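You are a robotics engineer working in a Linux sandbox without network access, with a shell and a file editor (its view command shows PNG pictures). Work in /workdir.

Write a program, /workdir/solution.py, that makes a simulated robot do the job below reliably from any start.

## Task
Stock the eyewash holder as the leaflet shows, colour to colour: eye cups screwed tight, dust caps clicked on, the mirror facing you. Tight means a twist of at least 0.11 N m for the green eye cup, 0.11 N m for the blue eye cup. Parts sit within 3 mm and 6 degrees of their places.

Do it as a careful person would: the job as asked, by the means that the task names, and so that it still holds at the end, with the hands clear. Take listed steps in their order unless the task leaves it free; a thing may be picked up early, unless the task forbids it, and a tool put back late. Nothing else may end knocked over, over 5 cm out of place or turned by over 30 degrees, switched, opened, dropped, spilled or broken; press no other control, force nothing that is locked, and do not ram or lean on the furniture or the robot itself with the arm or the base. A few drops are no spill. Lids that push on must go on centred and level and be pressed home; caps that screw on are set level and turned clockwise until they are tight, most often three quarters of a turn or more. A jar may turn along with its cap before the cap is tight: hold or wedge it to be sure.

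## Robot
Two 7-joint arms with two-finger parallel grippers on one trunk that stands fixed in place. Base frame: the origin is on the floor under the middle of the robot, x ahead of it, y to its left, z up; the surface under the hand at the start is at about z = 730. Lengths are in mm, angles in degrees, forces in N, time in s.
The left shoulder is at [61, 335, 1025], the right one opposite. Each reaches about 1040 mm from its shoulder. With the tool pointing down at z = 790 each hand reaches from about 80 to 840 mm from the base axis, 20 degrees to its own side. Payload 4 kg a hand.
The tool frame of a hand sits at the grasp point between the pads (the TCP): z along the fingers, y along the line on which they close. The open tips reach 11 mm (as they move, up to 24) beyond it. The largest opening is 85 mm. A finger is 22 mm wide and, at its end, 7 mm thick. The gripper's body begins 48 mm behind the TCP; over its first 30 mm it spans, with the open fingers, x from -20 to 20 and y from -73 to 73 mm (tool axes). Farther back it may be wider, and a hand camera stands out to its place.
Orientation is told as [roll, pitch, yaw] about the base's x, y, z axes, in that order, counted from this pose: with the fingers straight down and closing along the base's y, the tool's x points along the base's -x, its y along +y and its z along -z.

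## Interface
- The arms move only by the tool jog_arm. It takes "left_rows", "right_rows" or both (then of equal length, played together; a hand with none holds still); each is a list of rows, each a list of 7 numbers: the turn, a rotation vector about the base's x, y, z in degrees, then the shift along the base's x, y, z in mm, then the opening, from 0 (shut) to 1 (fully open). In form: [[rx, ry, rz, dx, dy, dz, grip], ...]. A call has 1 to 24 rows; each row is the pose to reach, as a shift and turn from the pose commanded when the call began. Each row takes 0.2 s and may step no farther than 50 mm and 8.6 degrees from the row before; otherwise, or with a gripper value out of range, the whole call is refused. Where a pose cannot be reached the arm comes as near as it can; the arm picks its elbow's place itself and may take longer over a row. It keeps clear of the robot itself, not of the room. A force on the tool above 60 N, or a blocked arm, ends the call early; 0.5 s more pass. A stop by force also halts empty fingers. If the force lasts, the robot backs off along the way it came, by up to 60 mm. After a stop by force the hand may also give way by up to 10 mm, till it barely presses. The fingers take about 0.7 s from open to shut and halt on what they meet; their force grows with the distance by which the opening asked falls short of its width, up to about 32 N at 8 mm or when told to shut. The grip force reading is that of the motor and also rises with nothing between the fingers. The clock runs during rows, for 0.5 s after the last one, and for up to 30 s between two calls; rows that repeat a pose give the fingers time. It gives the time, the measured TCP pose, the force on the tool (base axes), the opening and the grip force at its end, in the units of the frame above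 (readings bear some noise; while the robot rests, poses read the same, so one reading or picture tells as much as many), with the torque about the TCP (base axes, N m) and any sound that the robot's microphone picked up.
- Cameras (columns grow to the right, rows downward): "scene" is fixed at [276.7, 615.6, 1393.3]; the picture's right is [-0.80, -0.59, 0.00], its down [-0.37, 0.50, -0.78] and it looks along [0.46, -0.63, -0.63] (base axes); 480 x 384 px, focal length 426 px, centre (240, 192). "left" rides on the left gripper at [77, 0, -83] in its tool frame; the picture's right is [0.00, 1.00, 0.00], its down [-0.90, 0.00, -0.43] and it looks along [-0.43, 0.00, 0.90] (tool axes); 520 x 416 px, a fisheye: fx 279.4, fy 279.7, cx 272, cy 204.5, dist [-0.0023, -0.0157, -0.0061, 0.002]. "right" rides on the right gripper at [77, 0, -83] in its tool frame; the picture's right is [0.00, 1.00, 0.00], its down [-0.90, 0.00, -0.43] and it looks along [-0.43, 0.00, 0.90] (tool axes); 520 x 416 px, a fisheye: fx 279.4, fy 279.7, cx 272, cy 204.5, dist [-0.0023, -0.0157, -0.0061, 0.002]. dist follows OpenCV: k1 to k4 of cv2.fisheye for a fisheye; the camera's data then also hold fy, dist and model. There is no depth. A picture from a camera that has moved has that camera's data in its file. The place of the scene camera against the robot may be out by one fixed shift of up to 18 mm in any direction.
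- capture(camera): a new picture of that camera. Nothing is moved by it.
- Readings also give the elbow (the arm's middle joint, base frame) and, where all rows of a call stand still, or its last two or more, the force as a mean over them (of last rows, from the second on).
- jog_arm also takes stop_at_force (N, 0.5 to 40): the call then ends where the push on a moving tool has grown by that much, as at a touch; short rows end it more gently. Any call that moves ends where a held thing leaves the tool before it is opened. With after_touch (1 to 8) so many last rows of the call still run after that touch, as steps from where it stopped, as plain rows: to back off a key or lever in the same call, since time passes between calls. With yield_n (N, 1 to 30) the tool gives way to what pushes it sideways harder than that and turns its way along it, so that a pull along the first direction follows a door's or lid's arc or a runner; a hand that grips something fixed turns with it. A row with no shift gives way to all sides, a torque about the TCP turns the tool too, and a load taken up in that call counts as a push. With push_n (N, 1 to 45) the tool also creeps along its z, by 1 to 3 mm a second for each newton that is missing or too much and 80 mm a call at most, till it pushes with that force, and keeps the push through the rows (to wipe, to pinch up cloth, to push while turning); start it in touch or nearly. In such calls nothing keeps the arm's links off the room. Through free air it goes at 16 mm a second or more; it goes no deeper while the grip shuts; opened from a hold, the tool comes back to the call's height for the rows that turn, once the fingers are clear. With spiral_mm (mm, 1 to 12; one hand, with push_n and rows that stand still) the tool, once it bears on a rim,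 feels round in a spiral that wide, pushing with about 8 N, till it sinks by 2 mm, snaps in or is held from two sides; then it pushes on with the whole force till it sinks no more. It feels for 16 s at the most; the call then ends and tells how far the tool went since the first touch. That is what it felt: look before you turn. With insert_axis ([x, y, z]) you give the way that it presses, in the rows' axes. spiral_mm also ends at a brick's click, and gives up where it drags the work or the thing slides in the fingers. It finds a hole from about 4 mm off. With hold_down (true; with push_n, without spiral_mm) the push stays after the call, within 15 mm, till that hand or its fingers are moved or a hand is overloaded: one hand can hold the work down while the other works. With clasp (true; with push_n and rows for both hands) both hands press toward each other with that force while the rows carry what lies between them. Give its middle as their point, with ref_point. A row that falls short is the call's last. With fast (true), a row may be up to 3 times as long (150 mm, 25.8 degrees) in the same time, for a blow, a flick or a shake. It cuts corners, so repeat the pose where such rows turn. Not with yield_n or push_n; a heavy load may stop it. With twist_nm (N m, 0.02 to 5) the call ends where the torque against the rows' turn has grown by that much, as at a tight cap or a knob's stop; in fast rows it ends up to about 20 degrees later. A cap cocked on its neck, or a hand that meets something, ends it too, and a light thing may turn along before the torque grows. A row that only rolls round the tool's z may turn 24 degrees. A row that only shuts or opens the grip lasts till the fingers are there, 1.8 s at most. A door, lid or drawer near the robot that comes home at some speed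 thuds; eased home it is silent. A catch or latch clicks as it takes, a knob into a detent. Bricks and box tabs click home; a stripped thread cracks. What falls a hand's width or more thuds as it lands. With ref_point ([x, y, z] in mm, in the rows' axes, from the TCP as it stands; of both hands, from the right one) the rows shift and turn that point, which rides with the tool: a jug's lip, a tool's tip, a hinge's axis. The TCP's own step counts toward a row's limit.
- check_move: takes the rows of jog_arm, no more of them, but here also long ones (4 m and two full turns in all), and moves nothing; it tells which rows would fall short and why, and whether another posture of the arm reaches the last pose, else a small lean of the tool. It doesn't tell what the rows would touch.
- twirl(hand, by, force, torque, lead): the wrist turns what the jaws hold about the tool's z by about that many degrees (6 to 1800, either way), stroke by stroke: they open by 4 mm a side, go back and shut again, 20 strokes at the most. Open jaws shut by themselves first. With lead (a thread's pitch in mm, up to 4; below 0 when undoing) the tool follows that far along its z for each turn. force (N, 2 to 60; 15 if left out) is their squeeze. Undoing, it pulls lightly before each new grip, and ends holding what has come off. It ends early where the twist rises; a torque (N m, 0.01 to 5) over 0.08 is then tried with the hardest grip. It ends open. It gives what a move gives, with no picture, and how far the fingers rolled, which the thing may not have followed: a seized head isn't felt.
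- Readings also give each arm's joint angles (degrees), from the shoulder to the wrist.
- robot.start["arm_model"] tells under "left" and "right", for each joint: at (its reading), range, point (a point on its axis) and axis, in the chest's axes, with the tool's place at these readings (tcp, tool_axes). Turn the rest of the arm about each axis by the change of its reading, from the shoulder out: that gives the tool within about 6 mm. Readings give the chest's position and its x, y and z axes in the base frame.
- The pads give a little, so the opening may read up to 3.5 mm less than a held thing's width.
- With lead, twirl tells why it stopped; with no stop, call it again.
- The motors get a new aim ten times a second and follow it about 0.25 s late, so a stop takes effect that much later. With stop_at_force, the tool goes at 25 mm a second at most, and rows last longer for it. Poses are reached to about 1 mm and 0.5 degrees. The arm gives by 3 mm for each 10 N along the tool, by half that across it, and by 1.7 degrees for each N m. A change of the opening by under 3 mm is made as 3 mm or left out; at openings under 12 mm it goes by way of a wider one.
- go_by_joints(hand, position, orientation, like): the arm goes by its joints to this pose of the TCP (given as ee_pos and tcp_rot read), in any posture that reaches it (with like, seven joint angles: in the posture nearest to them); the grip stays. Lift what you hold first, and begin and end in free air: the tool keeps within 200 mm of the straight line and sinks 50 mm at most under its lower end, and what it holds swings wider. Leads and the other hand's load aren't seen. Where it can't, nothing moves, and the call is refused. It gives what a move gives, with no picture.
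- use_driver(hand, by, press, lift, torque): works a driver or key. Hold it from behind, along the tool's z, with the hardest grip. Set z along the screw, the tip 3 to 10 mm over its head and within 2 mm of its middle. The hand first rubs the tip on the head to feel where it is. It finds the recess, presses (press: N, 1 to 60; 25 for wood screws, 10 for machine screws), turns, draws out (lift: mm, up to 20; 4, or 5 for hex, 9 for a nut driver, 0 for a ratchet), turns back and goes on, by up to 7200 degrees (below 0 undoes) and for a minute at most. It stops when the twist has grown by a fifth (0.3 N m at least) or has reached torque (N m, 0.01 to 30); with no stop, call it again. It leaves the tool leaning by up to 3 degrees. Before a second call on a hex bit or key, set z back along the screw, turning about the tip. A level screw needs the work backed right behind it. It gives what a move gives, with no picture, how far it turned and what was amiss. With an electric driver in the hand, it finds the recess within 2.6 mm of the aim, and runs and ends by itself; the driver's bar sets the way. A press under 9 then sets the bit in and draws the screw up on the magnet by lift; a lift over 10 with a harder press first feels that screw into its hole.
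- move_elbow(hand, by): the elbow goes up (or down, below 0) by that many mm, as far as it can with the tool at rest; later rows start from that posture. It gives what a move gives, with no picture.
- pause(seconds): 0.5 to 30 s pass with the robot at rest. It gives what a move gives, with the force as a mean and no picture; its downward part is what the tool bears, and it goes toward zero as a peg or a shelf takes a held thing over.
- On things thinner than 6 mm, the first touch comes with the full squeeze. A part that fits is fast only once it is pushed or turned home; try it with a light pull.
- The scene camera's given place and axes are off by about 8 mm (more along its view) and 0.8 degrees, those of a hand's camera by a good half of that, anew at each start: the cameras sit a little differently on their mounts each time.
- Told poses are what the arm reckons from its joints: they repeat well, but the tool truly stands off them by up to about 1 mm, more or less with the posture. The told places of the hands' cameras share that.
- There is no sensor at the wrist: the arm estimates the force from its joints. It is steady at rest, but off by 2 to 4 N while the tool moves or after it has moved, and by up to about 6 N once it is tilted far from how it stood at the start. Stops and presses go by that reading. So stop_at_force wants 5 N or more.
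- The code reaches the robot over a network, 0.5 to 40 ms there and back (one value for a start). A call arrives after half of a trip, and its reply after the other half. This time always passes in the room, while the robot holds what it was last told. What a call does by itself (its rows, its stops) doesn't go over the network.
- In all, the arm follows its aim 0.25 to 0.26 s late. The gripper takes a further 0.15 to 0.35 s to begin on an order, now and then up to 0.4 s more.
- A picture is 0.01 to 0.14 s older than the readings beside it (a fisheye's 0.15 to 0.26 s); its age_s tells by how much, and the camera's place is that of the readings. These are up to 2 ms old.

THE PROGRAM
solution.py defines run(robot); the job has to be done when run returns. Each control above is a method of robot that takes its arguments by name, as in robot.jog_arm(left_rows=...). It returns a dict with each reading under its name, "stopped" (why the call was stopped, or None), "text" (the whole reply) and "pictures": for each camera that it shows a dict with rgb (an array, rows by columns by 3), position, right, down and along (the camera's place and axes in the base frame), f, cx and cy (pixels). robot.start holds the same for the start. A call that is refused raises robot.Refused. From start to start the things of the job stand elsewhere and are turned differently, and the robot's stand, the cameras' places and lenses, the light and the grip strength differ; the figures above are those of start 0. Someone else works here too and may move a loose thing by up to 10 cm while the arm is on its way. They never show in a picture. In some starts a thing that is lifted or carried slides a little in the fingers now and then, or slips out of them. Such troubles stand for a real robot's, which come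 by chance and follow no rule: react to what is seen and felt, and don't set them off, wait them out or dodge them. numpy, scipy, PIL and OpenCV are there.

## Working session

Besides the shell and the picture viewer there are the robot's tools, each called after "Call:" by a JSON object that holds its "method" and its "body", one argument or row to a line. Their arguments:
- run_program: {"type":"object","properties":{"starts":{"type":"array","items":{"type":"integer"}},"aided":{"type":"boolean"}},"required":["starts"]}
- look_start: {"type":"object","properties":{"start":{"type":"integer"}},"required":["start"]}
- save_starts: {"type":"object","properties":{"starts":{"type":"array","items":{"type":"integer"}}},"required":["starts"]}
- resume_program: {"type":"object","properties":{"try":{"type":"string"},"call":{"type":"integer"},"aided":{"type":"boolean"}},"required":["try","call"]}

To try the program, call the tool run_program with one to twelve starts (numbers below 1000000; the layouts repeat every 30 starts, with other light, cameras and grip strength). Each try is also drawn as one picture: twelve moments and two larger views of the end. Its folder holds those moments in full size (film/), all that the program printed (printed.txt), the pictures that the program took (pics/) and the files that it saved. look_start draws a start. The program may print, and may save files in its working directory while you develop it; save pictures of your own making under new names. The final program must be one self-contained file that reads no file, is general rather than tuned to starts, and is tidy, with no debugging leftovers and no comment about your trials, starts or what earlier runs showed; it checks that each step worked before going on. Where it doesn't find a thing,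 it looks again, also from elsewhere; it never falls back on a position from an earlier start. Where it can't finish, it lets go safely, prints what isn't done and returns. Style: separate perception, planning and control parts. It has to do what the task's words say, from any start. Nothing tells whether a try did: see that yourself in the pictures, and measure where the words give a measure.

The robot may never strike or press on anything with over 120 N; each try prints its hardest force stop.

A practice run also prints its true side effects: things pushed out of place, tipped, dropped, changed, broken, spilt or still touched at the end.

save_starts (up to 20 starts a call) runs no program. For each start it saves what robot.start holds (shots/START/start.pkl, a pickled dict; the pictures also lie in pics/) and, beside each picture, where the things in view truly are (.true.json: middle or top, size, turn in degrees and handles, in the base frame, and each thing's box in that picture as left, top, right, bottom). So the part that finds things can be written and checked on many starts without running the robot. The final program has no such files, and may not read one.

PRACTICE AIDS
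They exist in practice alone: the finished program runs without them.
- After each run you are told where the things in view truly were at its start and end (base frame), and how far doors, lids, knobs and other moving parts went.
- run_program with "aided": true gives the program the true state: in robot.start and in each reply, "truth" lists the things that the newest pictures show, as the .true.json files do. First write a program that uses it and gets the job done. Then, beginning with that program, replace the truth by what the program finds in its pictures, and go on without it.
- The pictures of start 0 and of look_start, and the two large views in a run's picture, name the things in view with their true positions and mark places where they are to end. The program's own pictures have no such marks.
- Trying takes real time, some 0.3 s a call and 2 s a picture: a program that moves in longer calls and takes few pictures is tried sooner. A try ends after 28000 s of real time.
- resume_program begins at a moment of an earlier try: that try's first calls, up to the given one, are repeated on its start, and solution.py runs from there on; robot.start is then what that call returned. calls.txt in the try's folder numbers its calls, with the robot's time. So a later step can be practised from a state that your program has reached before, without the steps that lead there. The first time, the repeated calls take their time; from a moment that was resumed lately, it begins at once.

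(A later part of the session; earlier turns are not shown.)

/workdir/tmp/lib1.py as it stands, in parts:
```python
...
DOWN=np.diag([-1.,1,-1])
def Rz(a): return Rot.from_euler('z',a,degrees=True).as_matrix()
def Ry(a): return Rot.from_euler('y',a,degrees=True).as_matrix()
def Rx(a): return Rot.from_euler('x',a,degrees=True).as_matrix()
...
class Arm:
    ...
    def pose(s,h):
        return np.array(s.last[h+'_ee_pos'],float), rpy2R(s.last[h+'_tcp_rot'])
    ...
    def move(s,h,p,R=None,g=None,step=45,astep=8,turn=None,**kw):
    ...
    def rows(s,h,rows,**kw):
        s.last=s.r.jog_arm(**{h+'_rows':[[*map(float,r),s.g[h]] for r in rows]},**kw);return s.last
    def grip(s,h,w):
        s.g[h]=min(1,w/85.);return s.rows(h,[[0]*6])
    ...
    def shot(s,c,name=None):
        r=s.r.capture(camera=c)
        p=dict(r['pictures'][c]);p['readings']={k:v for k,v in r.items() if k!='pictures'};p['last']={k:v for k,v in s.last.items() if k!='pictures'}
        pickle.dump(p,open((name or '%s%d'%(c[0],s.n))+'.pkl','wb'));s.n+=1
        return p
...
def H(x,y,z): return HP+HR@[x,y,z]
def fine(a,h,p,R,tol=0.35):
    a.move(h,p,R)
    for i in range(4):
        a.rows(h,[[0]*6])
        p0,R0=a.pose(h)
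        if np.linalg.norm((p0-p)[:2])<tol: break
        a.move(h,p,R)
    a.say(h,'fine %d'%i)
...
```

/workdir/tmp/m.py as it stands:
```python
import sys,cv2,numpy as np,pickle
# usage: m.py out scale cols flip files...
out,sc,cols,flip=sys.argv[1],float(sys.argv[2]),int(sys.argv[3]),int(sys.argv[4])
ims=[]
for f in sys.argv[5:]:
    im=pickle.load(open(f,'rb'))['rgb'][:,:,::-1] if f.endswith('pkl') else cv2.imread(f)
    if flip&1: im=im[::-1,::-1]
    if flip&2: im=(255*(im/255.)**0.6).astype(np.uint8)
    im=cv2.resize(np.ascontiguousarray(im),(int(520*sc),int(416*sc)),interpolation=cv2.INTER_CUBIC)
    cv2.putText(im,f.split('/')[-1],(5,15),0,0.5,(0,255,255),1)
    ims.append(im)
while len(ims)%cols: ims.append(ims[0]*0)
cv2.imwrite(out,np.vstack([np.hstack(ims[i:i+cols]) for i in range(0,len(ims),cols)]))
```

View /workdir/tmp/a.png

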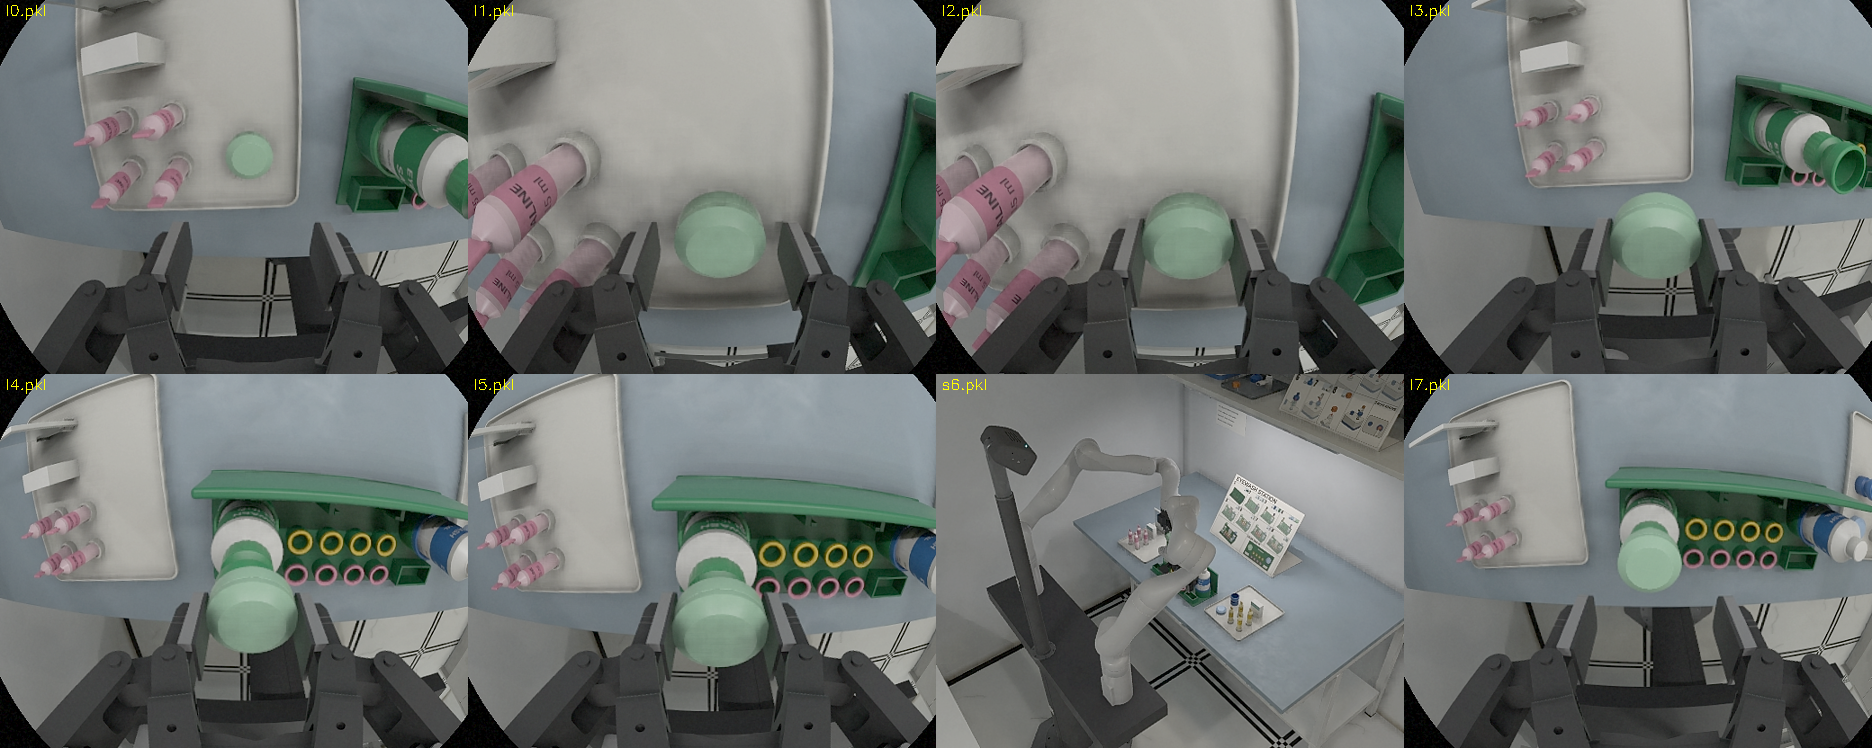

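```bash
cd /workdir; tail -2 runs/014_start259/calls.txt; cat tmp/lib1.py > solution.py; cat >> solution.py <<'EOF'
def run(robot):
    a=Arm(robot);h='left';a.g[h]=55/85
    def show(tag):
        r=a.last;print(tag,r['time'],r['left_ee_pos'],r['left_tcp_rot'],r['left_force'],r['left_wrist_torque'],r['left_grip_width'],r['left_grip_force'],r['stopped'],[l for l in r['text'].split('\n') if not l.startswith(('left','right','chest','time'))],{k:v for k,v in r.items() if not k.startswith(('left','right','chest','text','pict','time','stopped'))})
    a.rows(h,[[0]*6]);R=Rz(180)@DOWN
    a.grip(h,8)
    fine(a,h,np.array([608.5,102,936.]),R)
    for k in range(22):
        a.rows(h,[[0,0,0,0,0,-1.5]]*3);show('press')
        if a.last['left_force'][2]>48: break
    a.move(h,[609,101,1000],R);show('up');a.rows(h,[[0]*6]);a.shot(h)
EOF
```

```text
150 222.7 s jog_arm
151 222.7 s capture
```

Call:
{"method": "resume_program", "body": {
  "try": "runs/014_start259",
  "call": 151
}}

```text
start 259: the program ran to its end; ended at 253 s after 29 calls; force stops 0; side effects: none; picture: runs/015_start259/film.png
truly, at the start (base frame, mm): eyewash holder middle [590.0, -9.0, 786.0], turned -91.0 degrees; green eyewash bottle middle [845.0, 168.0, 795.0], turned 154.0 degrees; pink pod middle [570.0, 300.0, 775.0], turned -87.0 degrees; pink pod middle [567.0, 350.0, 775.0], turned -87.0 degrees; pink pod middle [620.0, 303.0, 775.0], turned -87.0 degrees; pink pod middle [617.0, 352.0, 775.0], turned -87.0 degrees; eye pad pack middle [676.0, 334.0, 765.0], turned -87.0 degrees; blue eyewash bottle middle [753.0, -325.0, 799.0], turned -1.0 degrees; yellow pod middle [585.0, -311.0, 775.0], turned -92.0 degrees; yellow pod middle [583.0, -361.0, 775.0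], turned -92.0 degrees; yellow pod middle [635.0, -313.0, 775.0], turned -92.0 degrees; yellow pod middle [633.0, -363.0, 775.0], turned -92.0 degrees; eye pad pack middle [692.0, -342.0, 765.0], turned -92.0 degrees; mirror middle [732.0, 342.0, 793.0], turned -87.0 degrees; green eye cup middle [655.0, 234.0, 755.0], turned -87.0 degrees; green dust cap middle [581.0, 234.0, 743.0], turned -87.0 degrees
truly, at the end (base frame, mm): eyewash holder middle [591.0, -9.0, 786.0], turned -91.0 degrees; green eyewash bottle middle [609.0, 102.0, 803.0], turned 152.0 degrees; pink pod middle [571.0, 307.0, 776.0], turned -87.0 degrees; pink pod middle [567.0, 350.0, 775.0], turned -87.0 degrees; pink pod middle [620.0, 303.0, 775.0], turned -87.0 degrees; pink pod middle [617.0, 352.0, 775.0], turned -87.0 degrees; eye pad pack middle [676.0, 334.0, 765.0], turned -87.0 degrees; blue eyewash bottle middle [606.0, -121.0, 803.0], turned -2.0 degrees; yellow pod middle [585.0, -311.0, 775.0], turned -92.0 degrees; yellow pod middle [583.0, -361.0, 775.0], turned -92.0 degrees; yellow pod middle [635.0, -313.0, 775.0], turned -92.0 degrees; yellow pod middle [633.0, -363.0, 775.0], turned -92.0 degrees; eye pad pack middle [692.0, -343.0, 765.0], turned -92.0 degrees; mirror middle [732.0, 342.0, 793.0], turned -87.0 degrees; green eye cup middle [609.0, 102.0, 875.0], turned -87.0 degrees; green dust cap middle [609.0, 102.0, 896.0], turned -84.0 degrees
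.1, 934.0] [0.0, 0.2, 179.7] [-0.4, 1.4, 0.0] [-0.43, -0.03, 0.19] 8.1 0.0 None [] {}
press 228.9 [608.8, 102.1, 932.7] [0.0, 0.2, 179.7] [-0.5, 1.6, 0.3] [-0.38, 0.03, 0.14] 8.1 0.2 None [] {}
press 230.0 [609.0, 101.9, 931.1] [0.0, 0.2, 179.7] [-0.5, 1.4, 0.3] [-0.28, 0.08, 0.18] 8.1 0.0 None [] {}
press 231.1 [609.1, 101.9, 930.9] [0.0, 0.2, 179.7] [-0.2, 1.5, 2.3] [-0.25, 0.05, 0.19] 8.1 0.1 None [] {}
press 232.2 [609.2, 101.8, 930.8] [0.0, 0.3, 179.7] [-0.9, 1.7, 5.5] [-0.22, 0.1, 0.19] 8.1 0.1 None [] {}
press 233.3 [609.5, 101.6, 930.8] [0.0, 0.3, 179.7] [-1.1, 1.9, 6.7] [-0.22, 0.11, 0.2] 8.1 0.0 None [] {}
press 234.4 [609.4, 101.7, 930.7] [0.1, 0.5, 179.7] [-0.5, 1.5, 9.3] [-0.23, 0.1, 0.19] 8.1 0.0 None [] {}
press 235.5 [609.4, 101.7, 930.7] [0.1, 0.5, 179.7] [-0.7, 1.5, 10.6] [-0.22, 0.12, 0.19] 8.1 0.0 None [] {}
press 236.6 [609.5, 101.7, 930.6] [0.1, 0.5, 179.7] [-1.5, 1.8, 13.4] [-0.2, 0.14, 0.19] 8.1 0.1 None [] {}
press 237.8 [609.5, 101.7, 930.6] [0.2, 0.5, 179.7] [-1.9, 2.0, 14.8] [-0.21, 0.16, 0.19] 8.1 0.1 None [] {}
press 238.9 [609.6, 101.7, 930.7] [0.2, 0.6, 179.7] [-2.3, 2.1, 16.2] [-0.17, 0.17, 0.18] 8.1 0.0 None [] {}
press 240.0 [609.6, 101.7, 930.6] [0.2, 0.6, 179.7] [-3.1, 2.6, 19.0] [-0.17, 0.2, 0.19] 8.1 0.0 None [] {}
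press 241.1 [609.7, 101.7, 930.6] [0.2, 0.6, 179.7] [-3.5, 2.7, 20.4] [-0.16, 0.22, 0.19] 8.1 0.1 None [] {}
press 242.2 [609.8, 101.6, 930.5] [0.2, 0.7, 179.7] [-4.1, 3.0, 23.1] [-0.15, 0.24, 0.2] 8.1 0.0 None [] {}
press 243.3 [610.1, 101.4, 930.5] [0.2, 0.8, 179.7] [-4.2, 3.1, 24.5] [-0.26, 0.27, 0.16] 8.1 0.0 None [] {}
press 244.4 [610.0, 101.5, 929.8] [0.2, 0.6, 179.7] [-4.9, 3.7, 26.2] [-0.31, 0.39, 0.04] 8.1 0.0 None ['heard: snap'] {'heard': 'snap'}
press 245.5 [610.1, 101.4, 929.7] [0.2, 0.6, 179.7] [-5.1, 3.8, 27.6] [-0.28, 0.41, 0.04] 8.1 0.0 None [] {}
press 246.6 [610.2, 101.4, 929.7] [0.2, 0.7, 179.7] [-5.3, 3.9, 30.2] [-0.28, 0.35, 0.13] 8.1 0.1 None [] {}
press 247.7 [609.9, 101.5, 929.7] [0.3, 0.8, 179.7] [-5.6, 3.7, 31.4] [-0.24, 0.32, 0.09] 8.1 0.0 None [] {}
press 248.8 [610.2, 101.4, 929.7] [0.3, 0.8, 179.7] [-6.0, 3.9, 34.2] [-0.27, 0.31, 0.07] 8.1 0.4 None [] {}
press 250.0 [610.0, 101.4, 929.6] [0.3, 0.8, 179.7] [-6.7, 4.1, 35.7] [-0.24, 0.33, 0.09] 8.1 0.7 None [] {}
press 251.1 [610.1, 101.3, 929.6] [0.3, 0.8, 179.7] [-8.6, 5.1, 38.7] [-0.2, 0.36, 0.07] 8.3 1.0 None [] {}
up 252.1 [607.9, 101.9, 973.1] [-0.3, -0.4, -179.8] [-2.0, 0.5, -0.2] [0.07, -0.09, -0.03] 8.1 0.1 None [] {}
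```

```bash
cd /workdir; cat >> tmp/lib1.py <<'EOF'
def mkshow(a,h):
    def show(tag):
        r=a.last;print(tag,r['time'],r[h+'_ee_pos'],r[h+'_tcp_rot'],r[h+'_force'],r[h+'_grip_width'],r[h+'_grip_force'],r['stopped'],{k:v for k,v in r.items() if not k.startswith(('left','right','chest','text','pict','time','stopped'))})
    return show
def still(a,h): a.rows(h,[[0]*6])
EOF
cat tmp/lib1.py > solution.py; cat >> solution.py <<'EOF'
def run(robot):
    a=Arm(robot);h='left';a.g[h]=24/85;show=mkshow(a,h)
    still(a,h)
    a.move(h,[640,300,980],Rz(180)@DOWN)
    R=Rz(93)@DOWN
    a.move(h,[700,342,930],R);still(a,h);a.shot(h)
    a.move(h,[732,342,900],R);still(a,h);a.shot(h);show('pre')
    fine(a,h,np.array([732,342,864.]),R);a.shot(h)
    a.grip(h,0);show('held');a.shot(h)
    a.move(h,[732,342,900],R);show('lifted');still(a,h);a.shot(h)
    a.move(h,[715,342,950],R);a.move(h,[640,150,1040],Rz(90)@Rx(15)@DOWN if 0 else R);show('carry')
    R=Rz(89.48)@DOWN
    a.move(h,H(0,45,8+130+75),R);show('over');still(a,h);a.shot(h)
    fine(a,h,H(0,45,8+130+68),R);a.shot(h)
    a.rows(h,[[0,0,0,0,0,-5*(i+1)] for i in range(15)],stop_at_force=6);show('down');a.shot(h)
    a.shot('scene')
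EOF
```

```text
(no output)
```

Call:
{"method": "resume_program", "body": {
  "try": "runs/015_start259",
  "call": 180
}}

```text
start 259: the program ran to its end; ended at 282 s after 36 calls; force stops 0; side effects: eye mirror is still touched; picture: runs/016_start259/film.png
truly, at the start (base frame, mm): eyewash holder middle [590.0, -9.0, 786.0], turned -91.0 degrees; green eyewash bottle middle [845.0, 168.0, 795.0], turned 154.0 degrees; pink pod middle [570.0, 300.0, 775.0], turned -87.0 degrees; pink pod middle [567.0, 350.0, 775.0], turned -87.0 degrees; pink pod middle [620.0, 303.0, 775.0], turned -87.0 degrees; pink pod middle [617.0, 352.0, 775.0], turned -87.0 degrees; eye pad pack middle [676.0, 334.0, 765.0], turned -87.0 degrees; blue eyewash bottle middle [753.0, -325.0, 799.0], turned -1.0 degrees; yellow pod middle [585.0, -311.0, 775.0], turned -92.0 degrees; yellow pod middle [583.0, -361.0, 775.0], turned -92.0 degrees; yellow pod middle [635.0, -313.0, 775.0], turned -92.0 degrees; yellow pod middle [633.0, -363.0, 775.0], turned -92.0 degrees; eye pad pack middle [692.0, -342.0, 765.0], turned -92.0 degrees; mirror middle [732.0, 342.0, 793.0], turned -87.0 degrees; green eye cup middle [655.0, 234.0, 755.0], turned -87.0 degrees; green dust cap middle [581.0, 234.0, 743.0], turned -87.0 degrees
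truly, at the end (base frame, mm): eyewash holder middle [591.0, -9.0, 786.0], turned -91.0 degrees; green eyewash bottle middle [609.0, 102.0, 803.0], turned 152.0 degrees; pink pod middle [570.0, 306.0, 776.0], turned -87.0 degrees; pink pod middle [567.0, 350.0, 775.0], turned -87.0 degrees; pink pod middle [619.0, 303.0, 775.0], turned -87.0 degrees; pink pod middle [617.0, 352.0, 775.0], turned -87.0 degrees; eye pad pack middle [676.0, 334.0, 765.0], turned -87.0 degrees; blue eyewash bottle middle [606.0, -121.0, 803.0], turned -2.0 degrees; yellow pod middle [585.0, -311.0, 775.0], turned -92.0 degrees; yellow pod middle [583.0, -361.0, 775.0], turned -92.0 degrees; yellow pod middle [635.0, -313.0, 775.0], turned -92.0 degrees; yellow pod middle [633.0, -363.0, 775.0], turned -92.0 degrees; eye pad pack middle [692.0, -343.0, 765.0], turned -92.0 degrees; mirror middle [635.0, -10.0, 797.0], turned -90.0 degrees; green eye cup middle [609.0, 102.0, 875.0], turned -87.0 degrees; green dust cap middle [609.0, 102.0, 896.0], turned -84.0 degrees
pre 260.4 [731.2, 341.8, 899.8] [-0.1, 0.1, 93.1] [-1.3, 1.5, 1.6] 23.9 0.0 None {}
fine 1 264.0 [732.2, 342.0, 864.2] [0.3, -0.2, 92.6] F [0.2, 2.2, 1.2] T [-0.58, 0.13, -0.02] w 23.9 0.1 q [-5.2, 61.1, -14.0, 40.4, 12.6, 79.8, 83.4] None {}
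held 265.1 [732.3, 342.0, 864.2] [0.2, -0.2, 92.6] [0.4, 2.2, 1.2] 6.0 24.9 None {}
lifted 265.8 [731.2, 341.1, 899.1] [0.1, 0.1, 93.0] [1.0, 2.6, -0.3] 6.0 24.8 None {}
carry 269.2 [640.8, 150.3, 1040.4] [0.2, -0.3, 93.2] [0.3, 1.3, 0.7] 6.0 24.8 None {}
over 270.8 [634.5, -9.7, 941.6] [-0.1, 0.1, 89.3] [0.2, 1.2, 0.4] 6.0 25.1 None {}
fine 3 278.2 [635.6, -9.0, 935.4] [0.0, 0.0, 89.9] F [0.0, 1.1, -0.5] T [-0.24, 0.25, -0.03] w 6.0 24.7 q [26.7, 58.0, -14.2, 33.9, 12.0, 88.9, 55.5] None {}
down 281.9 [635.3, -9.2, 868.3] [-0.1, 0.0, 89.8] [0.2, -0.2, 1.6] 6.0 24.4 stopped in row 15 (left hand): the force on the tool changed by as much as was asked; the commanded pose now lies on the row's line, as far along as the tool got {}
```

```bash
cd /workdir; ls runs/016_start259; python tmp/m.py tmp/a.png 0.9 4 2 runs/016_start259/l[0-7].pkl
```

```text
calls.txt
film
film.png
l0.pkl
l1.pkl
l2.pkl
l3.pkl
l4.pkl
l5.pkl
l6.pkl
l7.pkl
pics
printed.txt
s8.pkl
solution.py
```

View /workdir/tmp/a.png

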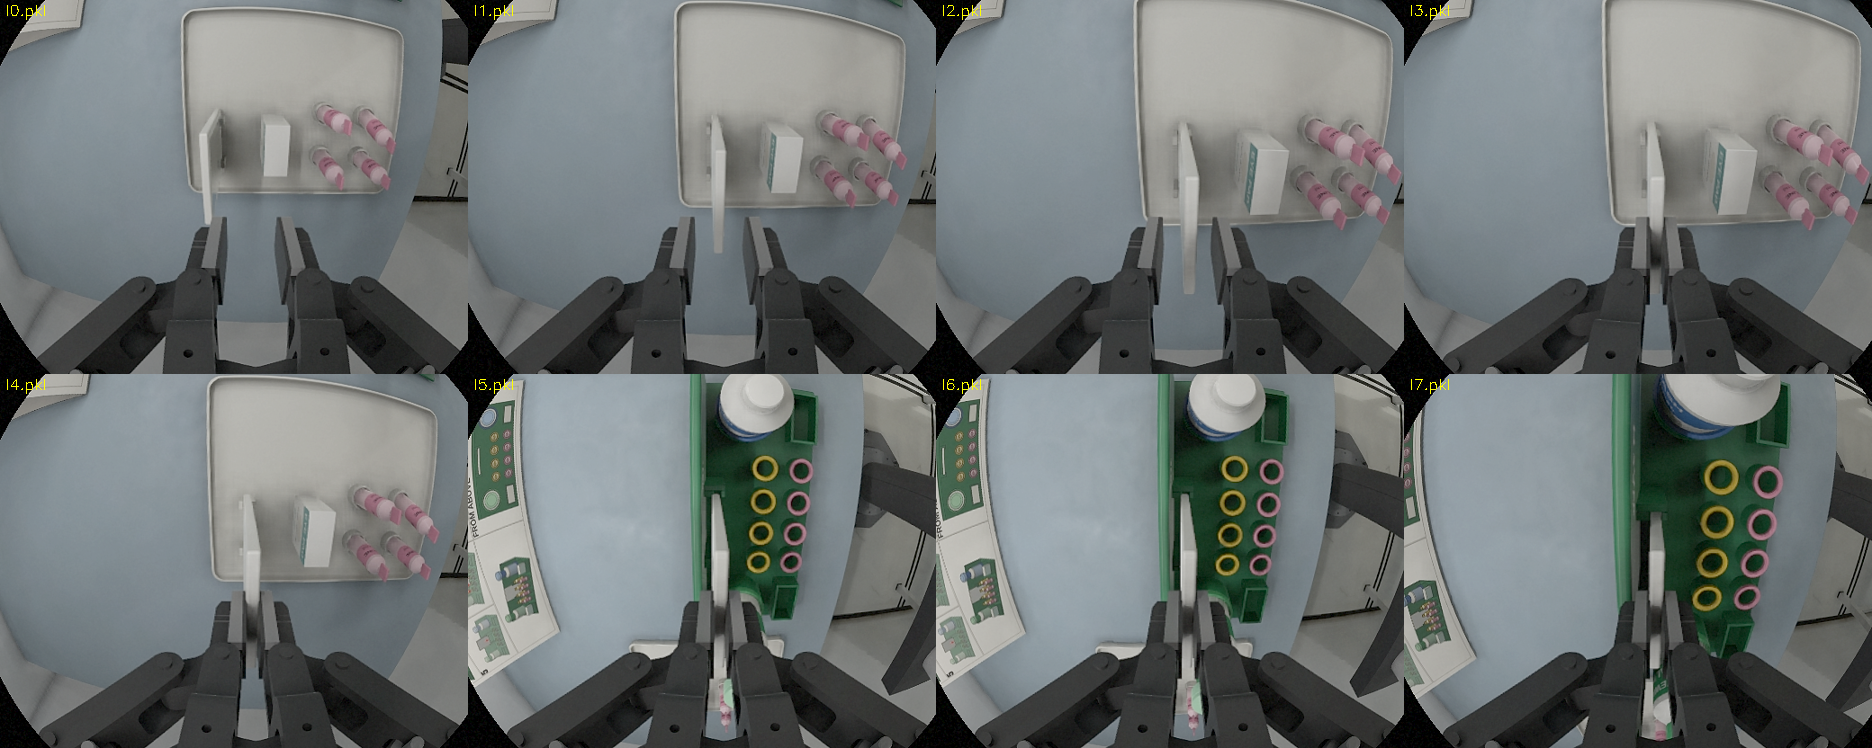

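```bash
cd /workdir; tail -2 runs/016_start259/calls.txt; cat tmp/lib1.py > solution.py; cat >> solution.py <<'EOF'
def run(robot):
    a=Arm(robot);h='left';a.g[h]=0;show=mkshow(a,h)
    still(a,h);R=Rz(89.48)@DOWN
    def up(z):
        p=a.pose(h)[0];a.move(h,[p[0],p[1],z],step=30)
    for dx,dy in((0,1.5),(0,-1.5),(1.5,0),(-1.5,0),(2.5,2.5)):
        up(938)
        a.move(h,H(dx,45+dy,205),R);still(a,h);a.move(h,H(dx,45+dy,205),R);still(a,h)
        print('off',dx,dy,(HR.T@(a.pose(h)[0]-H(0,45,0))).round(1))
        a.rows(h,[[0,0,0,0,0,-2.5*(i+1)] for i in range(8)],stop_at_force=6);show('down')
        if a.last['stopped']:
            a.last=robot.jog_arm(left_rows=[[0,0,0,0,0,0,0]]*3,push_n=6,spiral_mm=4);show('spiral');print(a.last['text'][-400:])
        print('   now',(HR.T@(a.pose(h)[0]-H(0,45,0))).round(1))
    a.rows(h,[[0,0,0,0,0,-5*(i+1)] for i in range(14)],stop_at_force=6);show('down')
    a.grip(h,16);show('open');up(980)
    # pod
    R=Rz(180+3)@DOWN;R=Rz(3)@Ry(-25)@Rz(180)@DOWN
    a.move(h,[600,250,980],Rz(183)@DOWN,g=32/85)
    P=np.array([567,350,734+62.])
    a.move(h,P-R[:,2]*90,R);still(a,h);a.shot(h)
    a.move(h,P-R[:,2]*45,R);still(a,h);a.shot(h)
    fine(a,h,P,R);a.shot(h);a.grip(h,0);show('pod');a.shot(h)
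    up(950);R=Rz(-0.52)@Ry(-25)@Rz(180)@DOWN
    a.move(h,H(-18,-45,220),R);a.move(h,H(-18,-45,30+62+5),R);still(a,h);a.shot(h)
    for dx,dy in((0,0),(0,1.5),(0,-1.5),(1.5,0),(-1.5,0),(2.5,2.5),(0,0)):
        up(730+30+62+5)
        a.move(h,H(-18+dx,-45+dy,97),R);still(a,h);a.move(h,H(-18+dx,-45+dy,97),R);still(a,h)
        print('off',dx,dy,(HR.T@(a.pose(h)[0]-H(-18,-45,0))).round(1))
        a.rows(h,[[0,0,0,0,0,-2.5*(i+1)] for i in range(8)],stop_at_force=6);show('down')
        if a.last['stopped']:
            a.last=robot.jog_arm(left_rows=[[0,0,0,0,0,0,0]]*3,push_n=6,spiral_mm=4,insert_axis=[0,0,-1]);show('spiral');print(a.last['text'][-400:])
        print('   now',(HR.T@(a.pose(h)[0]-H(-18,-45,0))).round(1));a.shot(h)
    a.rows(h,[[0,0,0,0,0,-2.5*(i+1)] for i in range(8)],stop_at_force=6);show('down')
    a.grip(h,28);a.move(h,a.pose(h)[0]-R[:,2]*80);a.shot(h)
EOF
```

```text
215 281.9 s capture
216 281.9 s capture
```

Call:
{"method": "resume_program", "body": {
  "try": "runs/016_start259",
  "call": 216
}}

```text
start 259: the program ran to its end; ended at 437 s after 116 calls; force stops 0; side effects: none; picture: runs/017_start259/film.png
truly, at the start (base frame, mm): eyewash holder middle [590.0, -9.0, 786.0], turned -91.0 degrees; green eyewash bottle middle [845.0, 168.0, 795.0], turned 154.0 degrees; pink pod middle [570.0, 300.0, 775.0], turned -87.0 degrees; pink pod middle [567.0, 350.0, 775.0], turned -87.0 degrees; pink pod middle [620.0, 303.0, 775.0], turned -87.0 degrees; pink pod middle [617.0, 352.0, 775.0], turned -87.0 degrees; eye pad pack middle [676.0, 334.0, 765.0], turned -87.0 degrees; blue eyewash bottle middle [753.0, -325.0, 799.0], turned -1.0 degrees; yellow pod middle [585.0, -311.0, 775.0], turned -92.0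 degrees; yellow pod middle [583.0, -361.0, 775.0], turned -92.0 degrees; yellow pod middle [635.0, -313.0, 775.0], turned -92.0 degrees; yellow pod middle [633.0, -363.0, 775.0], turned -92.0 degrees; eye pad pack middle [692.0, -342.0, 765.0], turned -92.0 degrees; mirror middle [732.0, 342.0, 793.0], turned -87.0 degrees; green eye cup middle [655.0, 234.0, 755.0], turned -87.0 degrees; green dust cap middle [581.0, 234.0, 743.0], turned -87.0 degrees
truly, at the end (base frame, mm): eyewash holder middle [588.0, -7.0, 786.0], turned -92.0 degrees; green eyewash bottle middle [608.0, 104.0, 803.0], turned 151.0 degrees; pink pod middle [570.0, 306.0, 776.0], turned -87.0 degrees; pink pod middle [542.0, 12.0, 779.0], turned -96.0 degrees; pink pod middle [619.0, 303.0, 775.0], turned -87.0 degrees; pink pod middle [616.0, 352.0, 775.0], turned -87.0 degrees; eye pad pack middle [676.0, 334.0, 765.0], turned -87.0 degrees; blue eyewash bottle middle [602.0, -119.0, 803.0], turned -2.0 degrees; yellow pod middle [585.0, -311.0, 775.0], turned -92.0 degrees; yellow pod middle [583.0, -361.0, 775.0], turned -92.0 degrees; yellow pod middle [635.0, -313.0, 775.0], turned -92.0 degrees; yellow pod middle [633.0, -363.0, 775.0], turned -92.0 degrees; eye pad pack middle [692.0, -343.0, 765.0], turned -92.0 degrees; mirror middle [632.0, -9.0, 797.0], turned -92.0 degrees; green eye cup middle [608.0, 104.0, 875.0], turned -88.0 degrees; green dust cap middle [608.0, 104.0, 896.0], turned -85.0 degrees
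5.0, -89.1, 104.7, 36.1, 77.5, 126.1]
right_elbow: [222.0, -501.9, 1373.0]
left joints allow a turn about the tool's z of: [280.0, -190.0]
the left tool went since the first touch: [-2.0, 0.7, -0.2]
chest position: [0.2, -0.0, 1024.8]
chest axes: [[1.0, 0.0, 0.0], [0.0, 1.0, 0.0001], [0.0, -0.0001, 1.0]]
   now [-1.2 -2.2 70.1]
off 2.5 2.5 [ 2.5  2.8 97.2]
down 403.1 [547.9, 6.9, 822.2] [0.0, 25.1, 179.4] [-0.6, 2.0, 0.9] 17.9 26.3 stopped in row 5 (left hand): the force on the tool changed by as much as was asked; the commanded pose now lies on the row's line, as far along as the tool got {}
spiral 418.6 [549.5, 11.5, 813.5] [-0.2, 24.1, 179.0] [-1.0, 1.6, -0.3] 17.9 25.8 stopped in row 3 (left hand): it sank and bears again, or is held from two sides; the commanded pose is now the measured one {'the left tool went since the first touch': [1.2, 4.8, -8.7]}
.1, 77.5, 126.1]
right_elbow: [222.0, -501.9, 1373.0]
left joints allow a turn about the tool's z of: [270.0, -190.0]
the left tool went since the first touch: [1.2, 4.8, -8.7]
chest position: [0.2, 0.1, 1024.8]
chest axes: [[1.0, 0.0, 0.0], [0.0, 1.0, 0.0], [0.0, 0.0, 1.0]]
stopped in row 3 (left hand): it sank and bears again, or is held from two sides; the commanded pose is now the measured one
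   now [-2.   4.1 83.5]
off 0 0 [-0.4  0.2 96.6]
down 424.0 [547.4, 11.2, 817.9] [-0.5, 25.4, 179.7] [0.4, 2.7, -0.1] 17.9 25.6 stopped in row 6 (left hand): the force on the tool changed by as much as was asked; the commanded pose now lies on the row's line, as far along as the tool got {}
spiral 433.7 [544.6, 12.3, 801.4] [0.8, 25.0, 179.5] [-1.5, 2.2, 0.6] 17.9 26.6 stopped in row 3 (left hand): it sank and bears again, or is held from two sides; the commanded pose is now the measured one {'the left tool went since the first touch': [-3.1, 1.4, -12.6]}
, 77.5, 126.1]
right_elbow: [222.0, -501.9, 1373.0]
left joints allow a turn about the tool's z of: [270.0, -190.0]
the left tool went since the first touch: [-3.1, 1.4, -12.6]
chest position: [0.2, 0.1, 1024.8]
chest axes: [[1.0, 0.0, 0.0], [0.0, 1.0, 0.0], [0.0, 0.0, 1.0]]
stopped in row 3 (left hand): it sank and bears again, or is held from two sides; the commanded pose is now the measured one
   now [-2.8 -0.8 71.4]
down 434.9 [544.2, 12.3, 799.9] [0.7, 25.1, 179.5] [-1.3, 1.9, 0.5] 17.9 26.1 stopped in row 4 (left hand): the force on the tool changed by as much as was asked; the commanded pose now lies on the row's line, as far along as the tool got {}
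```

```bash
cd /workdir; grep -E '^(off|down|spiral|   now|open|pod|fine)' runs/017_start259/printed.txt | sed -e 's/the force on the tool changed by as much as was asked.*got/FORCE/; s/; the commanded pose is now the measured one//' | cut -c1-260; ls runs/017_start259; python tmp/m.py tmp/a.png 0.9 4 2 runs/017_start259/l[0-6].pkl runs/017_start259/l12.pkl
```

```text
off 0 1.5 [ -0.    1.8 205. ]
down 289.4 [637.4, -9.5, 914.7] [-0.2, -0.2, 89.2] [0.8, 2.3, 0.5] 6.0 24.9 None {}
   now [  0.2   2.2 184.7]
off 0 -1.5 [ -0.4  -1.5 204.9]
down 295.0 [634.0, -9.1, 915.2] [-0.4, -0.1, 89.2] [-0.4, 2.8, 1.8] 0.0 21.5 None {}
   now [ -0.2  -1.2 185.2]
off 1.5 0 [ 1.300e+00 -2.000e-01  2.051e+02]
down 300.8 [634.9, -10.6, 915.4] [-0.1, 0.1, 89.5] [0.1, 2.0, 2.9] 0.0 21.1 None {}
   now [  1.3  -0.3 185.4]
off -1.5 0 [-2.400e+00 -1.000e-01  2.051e+02]
down 306.4 [634.9, -7.2, 914.8] [-0.2, 0.2, 89.5] [-0.4, 1.0, 0.6] 0.0 21.0 None {}
   now [ -2.1  -0.3 184.8]
off 2.5 2.5 [  1.9   2.9 205.2]
down 312.2 [638.4, -11.4, 915.2] [-0.3, 0.1, 89.5] [-0.4, 0.4, -0.4] 0.0 20.9 None {}
   now [  2.1   3.2 185.2]
down 314.6 [638.1, -10.9, 880.2] [-0.3, 0.1, 89.5] [-1.5, 1.3, 1.3] 0.0 20.8 stopped in row 9 (left hand): FORCE {}
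open 315.9 [637.5, -11.5, 880.1] [-0.2, 0.1, 89.5] [-1.3, 1.0, 0.0] 16.1 0.2 None {}
fine 3 333.2 [566.7, 350.3, 795.9] [0.1, 24.9, -176.9] F [-0.6, 2.2, -1.0] T [-0.19, 0.05, -0.1] w 32.0 0.1 q [-2.1, 36.3, 0.3, 119.8, -1.9, -1.0, 1.2] None {}
pod 334.3 [566.8, 350.3, 796.0] [0.1, 24.9, -176.9] [-0.6, 2.2, -0.7] 17.9 25.9 None {}
off 0 0 [ 0.1  0.1 97.2]
down 345.6 [545.4, 9.6, 807.6] [0.4, 25.0, 179.6] [-1.1, 0.1, -1.2] 17.9 26.4 None {}
   now [-0.1  0.  77.6]
off 0 1.5 [-0.2  1.5 97. ]
down 350.8 [546.6, 9.4, 820.2] [-0.3, 24.8, 179.3] [-2.3, 0.2, 0.6] 17.9 25.5 stopped in row 6 (left hand): FORCE {}
spiral 357.7 [544.2, 9.6, 800.4] [0.4, 26.1, -180.0] [1.4, 2.8, 0.4] 17.9 26.2 stopped in row 3 (left hand): it sank and bears again, or is held from two sides {'the left tool went since the first touch': [-2.3, 0.1, -19.9]}
   now [-0.1 -1.2 70.4]
off 0 -1.5 [-0.2 -1.8 96.7]
down 363.4 [544.6, 9.2, 807.4] [0.0, 25.3, 179.5] [2.6, 2.4, 1.1] 17.9 25.4 None {}
   now [ 0.3 -0.8 77.4]
off 1.5 0 [ 1.7  0.3 97.4]
down 368.8 [545.3, 8.4, 819.9] [-0.1, 25.0, 179.9] [-1.1, 1.8, -0.2] 17.9 26.2 stopped in row 5 (left hand): FORCE {}
spiral 373.2 [545.1, 8.5, 800.4] [-0.6, 24.5, 179.7] [-1.0, 1.8, -0.2] 17.9 25.7 stopped in row 3 (left hand): it sank and bears again, or is held from two sides {'the left tool went since the first touch': [-0.6, 0.3, -19.9]}
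   now [ 1.  -0.3 70.4]
off -1.5 0 [-1.9  0.3 96.8]
down 378.5 [544.4, 10.3, 818.9] [0.5, 25.1, 179.5] [-2.0, -0.9, -1.6] 17.9 25.8 stopped in row 6 (left hand): FORCE {}
spiral 397.8 [543.2, 10.7, 800.1] [0.1, 26.5, -179.7] [1.4, -1.6, 3.9] 17.9 26.2 None {'the left tool went since the first touch': [-2.0, 0.7, -0.2]}
   now [-1.2 -2.2 70.1]
off 2.5 2.5 [ 2.5  2.8 97.2]
down 403.1 [547.9, 6.9, 822.2] [0.0, 25.1, 179.4] [-0.6, 2.0, 0.9] 17.9 26.3 stopped in row 5 (left hand): FORCE {}
spiral 418.6 [549.5, 11.5, 813.5] [-0.2, 24.1, 179.0] [-1.0, 1.6, -0.3] 17.9 25.8 stopped in row 3 (left hand): it sank and bears again, or is held from two sides {'the left tool went since the first touch': [1.2, 4.8, -8.7]}
   now [-2.   4.1 83.5]
off 0 0 [-0.4  0.2 96.6]
down 424.0 [547.4, 11.2, 817.9] [-0.5, 25.4, 179.7] [0.4, 2.7, -0.1] 17.9 25.6 stopped in row 6 (left hand): FORCE {}
spiral 433.7 [544.6, 12.3, 801.4] [0.8, 25.0, 179.5] [-1.5, 2.2, 0.6] 17.9 26.6 stopped in row 3 (left hand): it sank and bears again, or is held from two sides {'the left tool went since the first touch': [-3.1, 1.4, -12.6]}
   now [-2.8 -0.8 71.4]
down 434.9 [544.2, 12.3, 799.9] [0.7, 25.1, 179.5] [-1.3, 1.9, 0.5] 17.9 26.1 stopped in row 4 (left hand): FORCE {}
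calls.txt
film
film.png
l0.pkl
l1.pkl
l10.pkl
l11.pkl
l12.pkl
l2.pkl
l3.pkl
l4.pkl
l5.pkl
l6.pkl
l7.pkl
l8.pkl
l9.pkl
pics
printed.txt
solution.py
```

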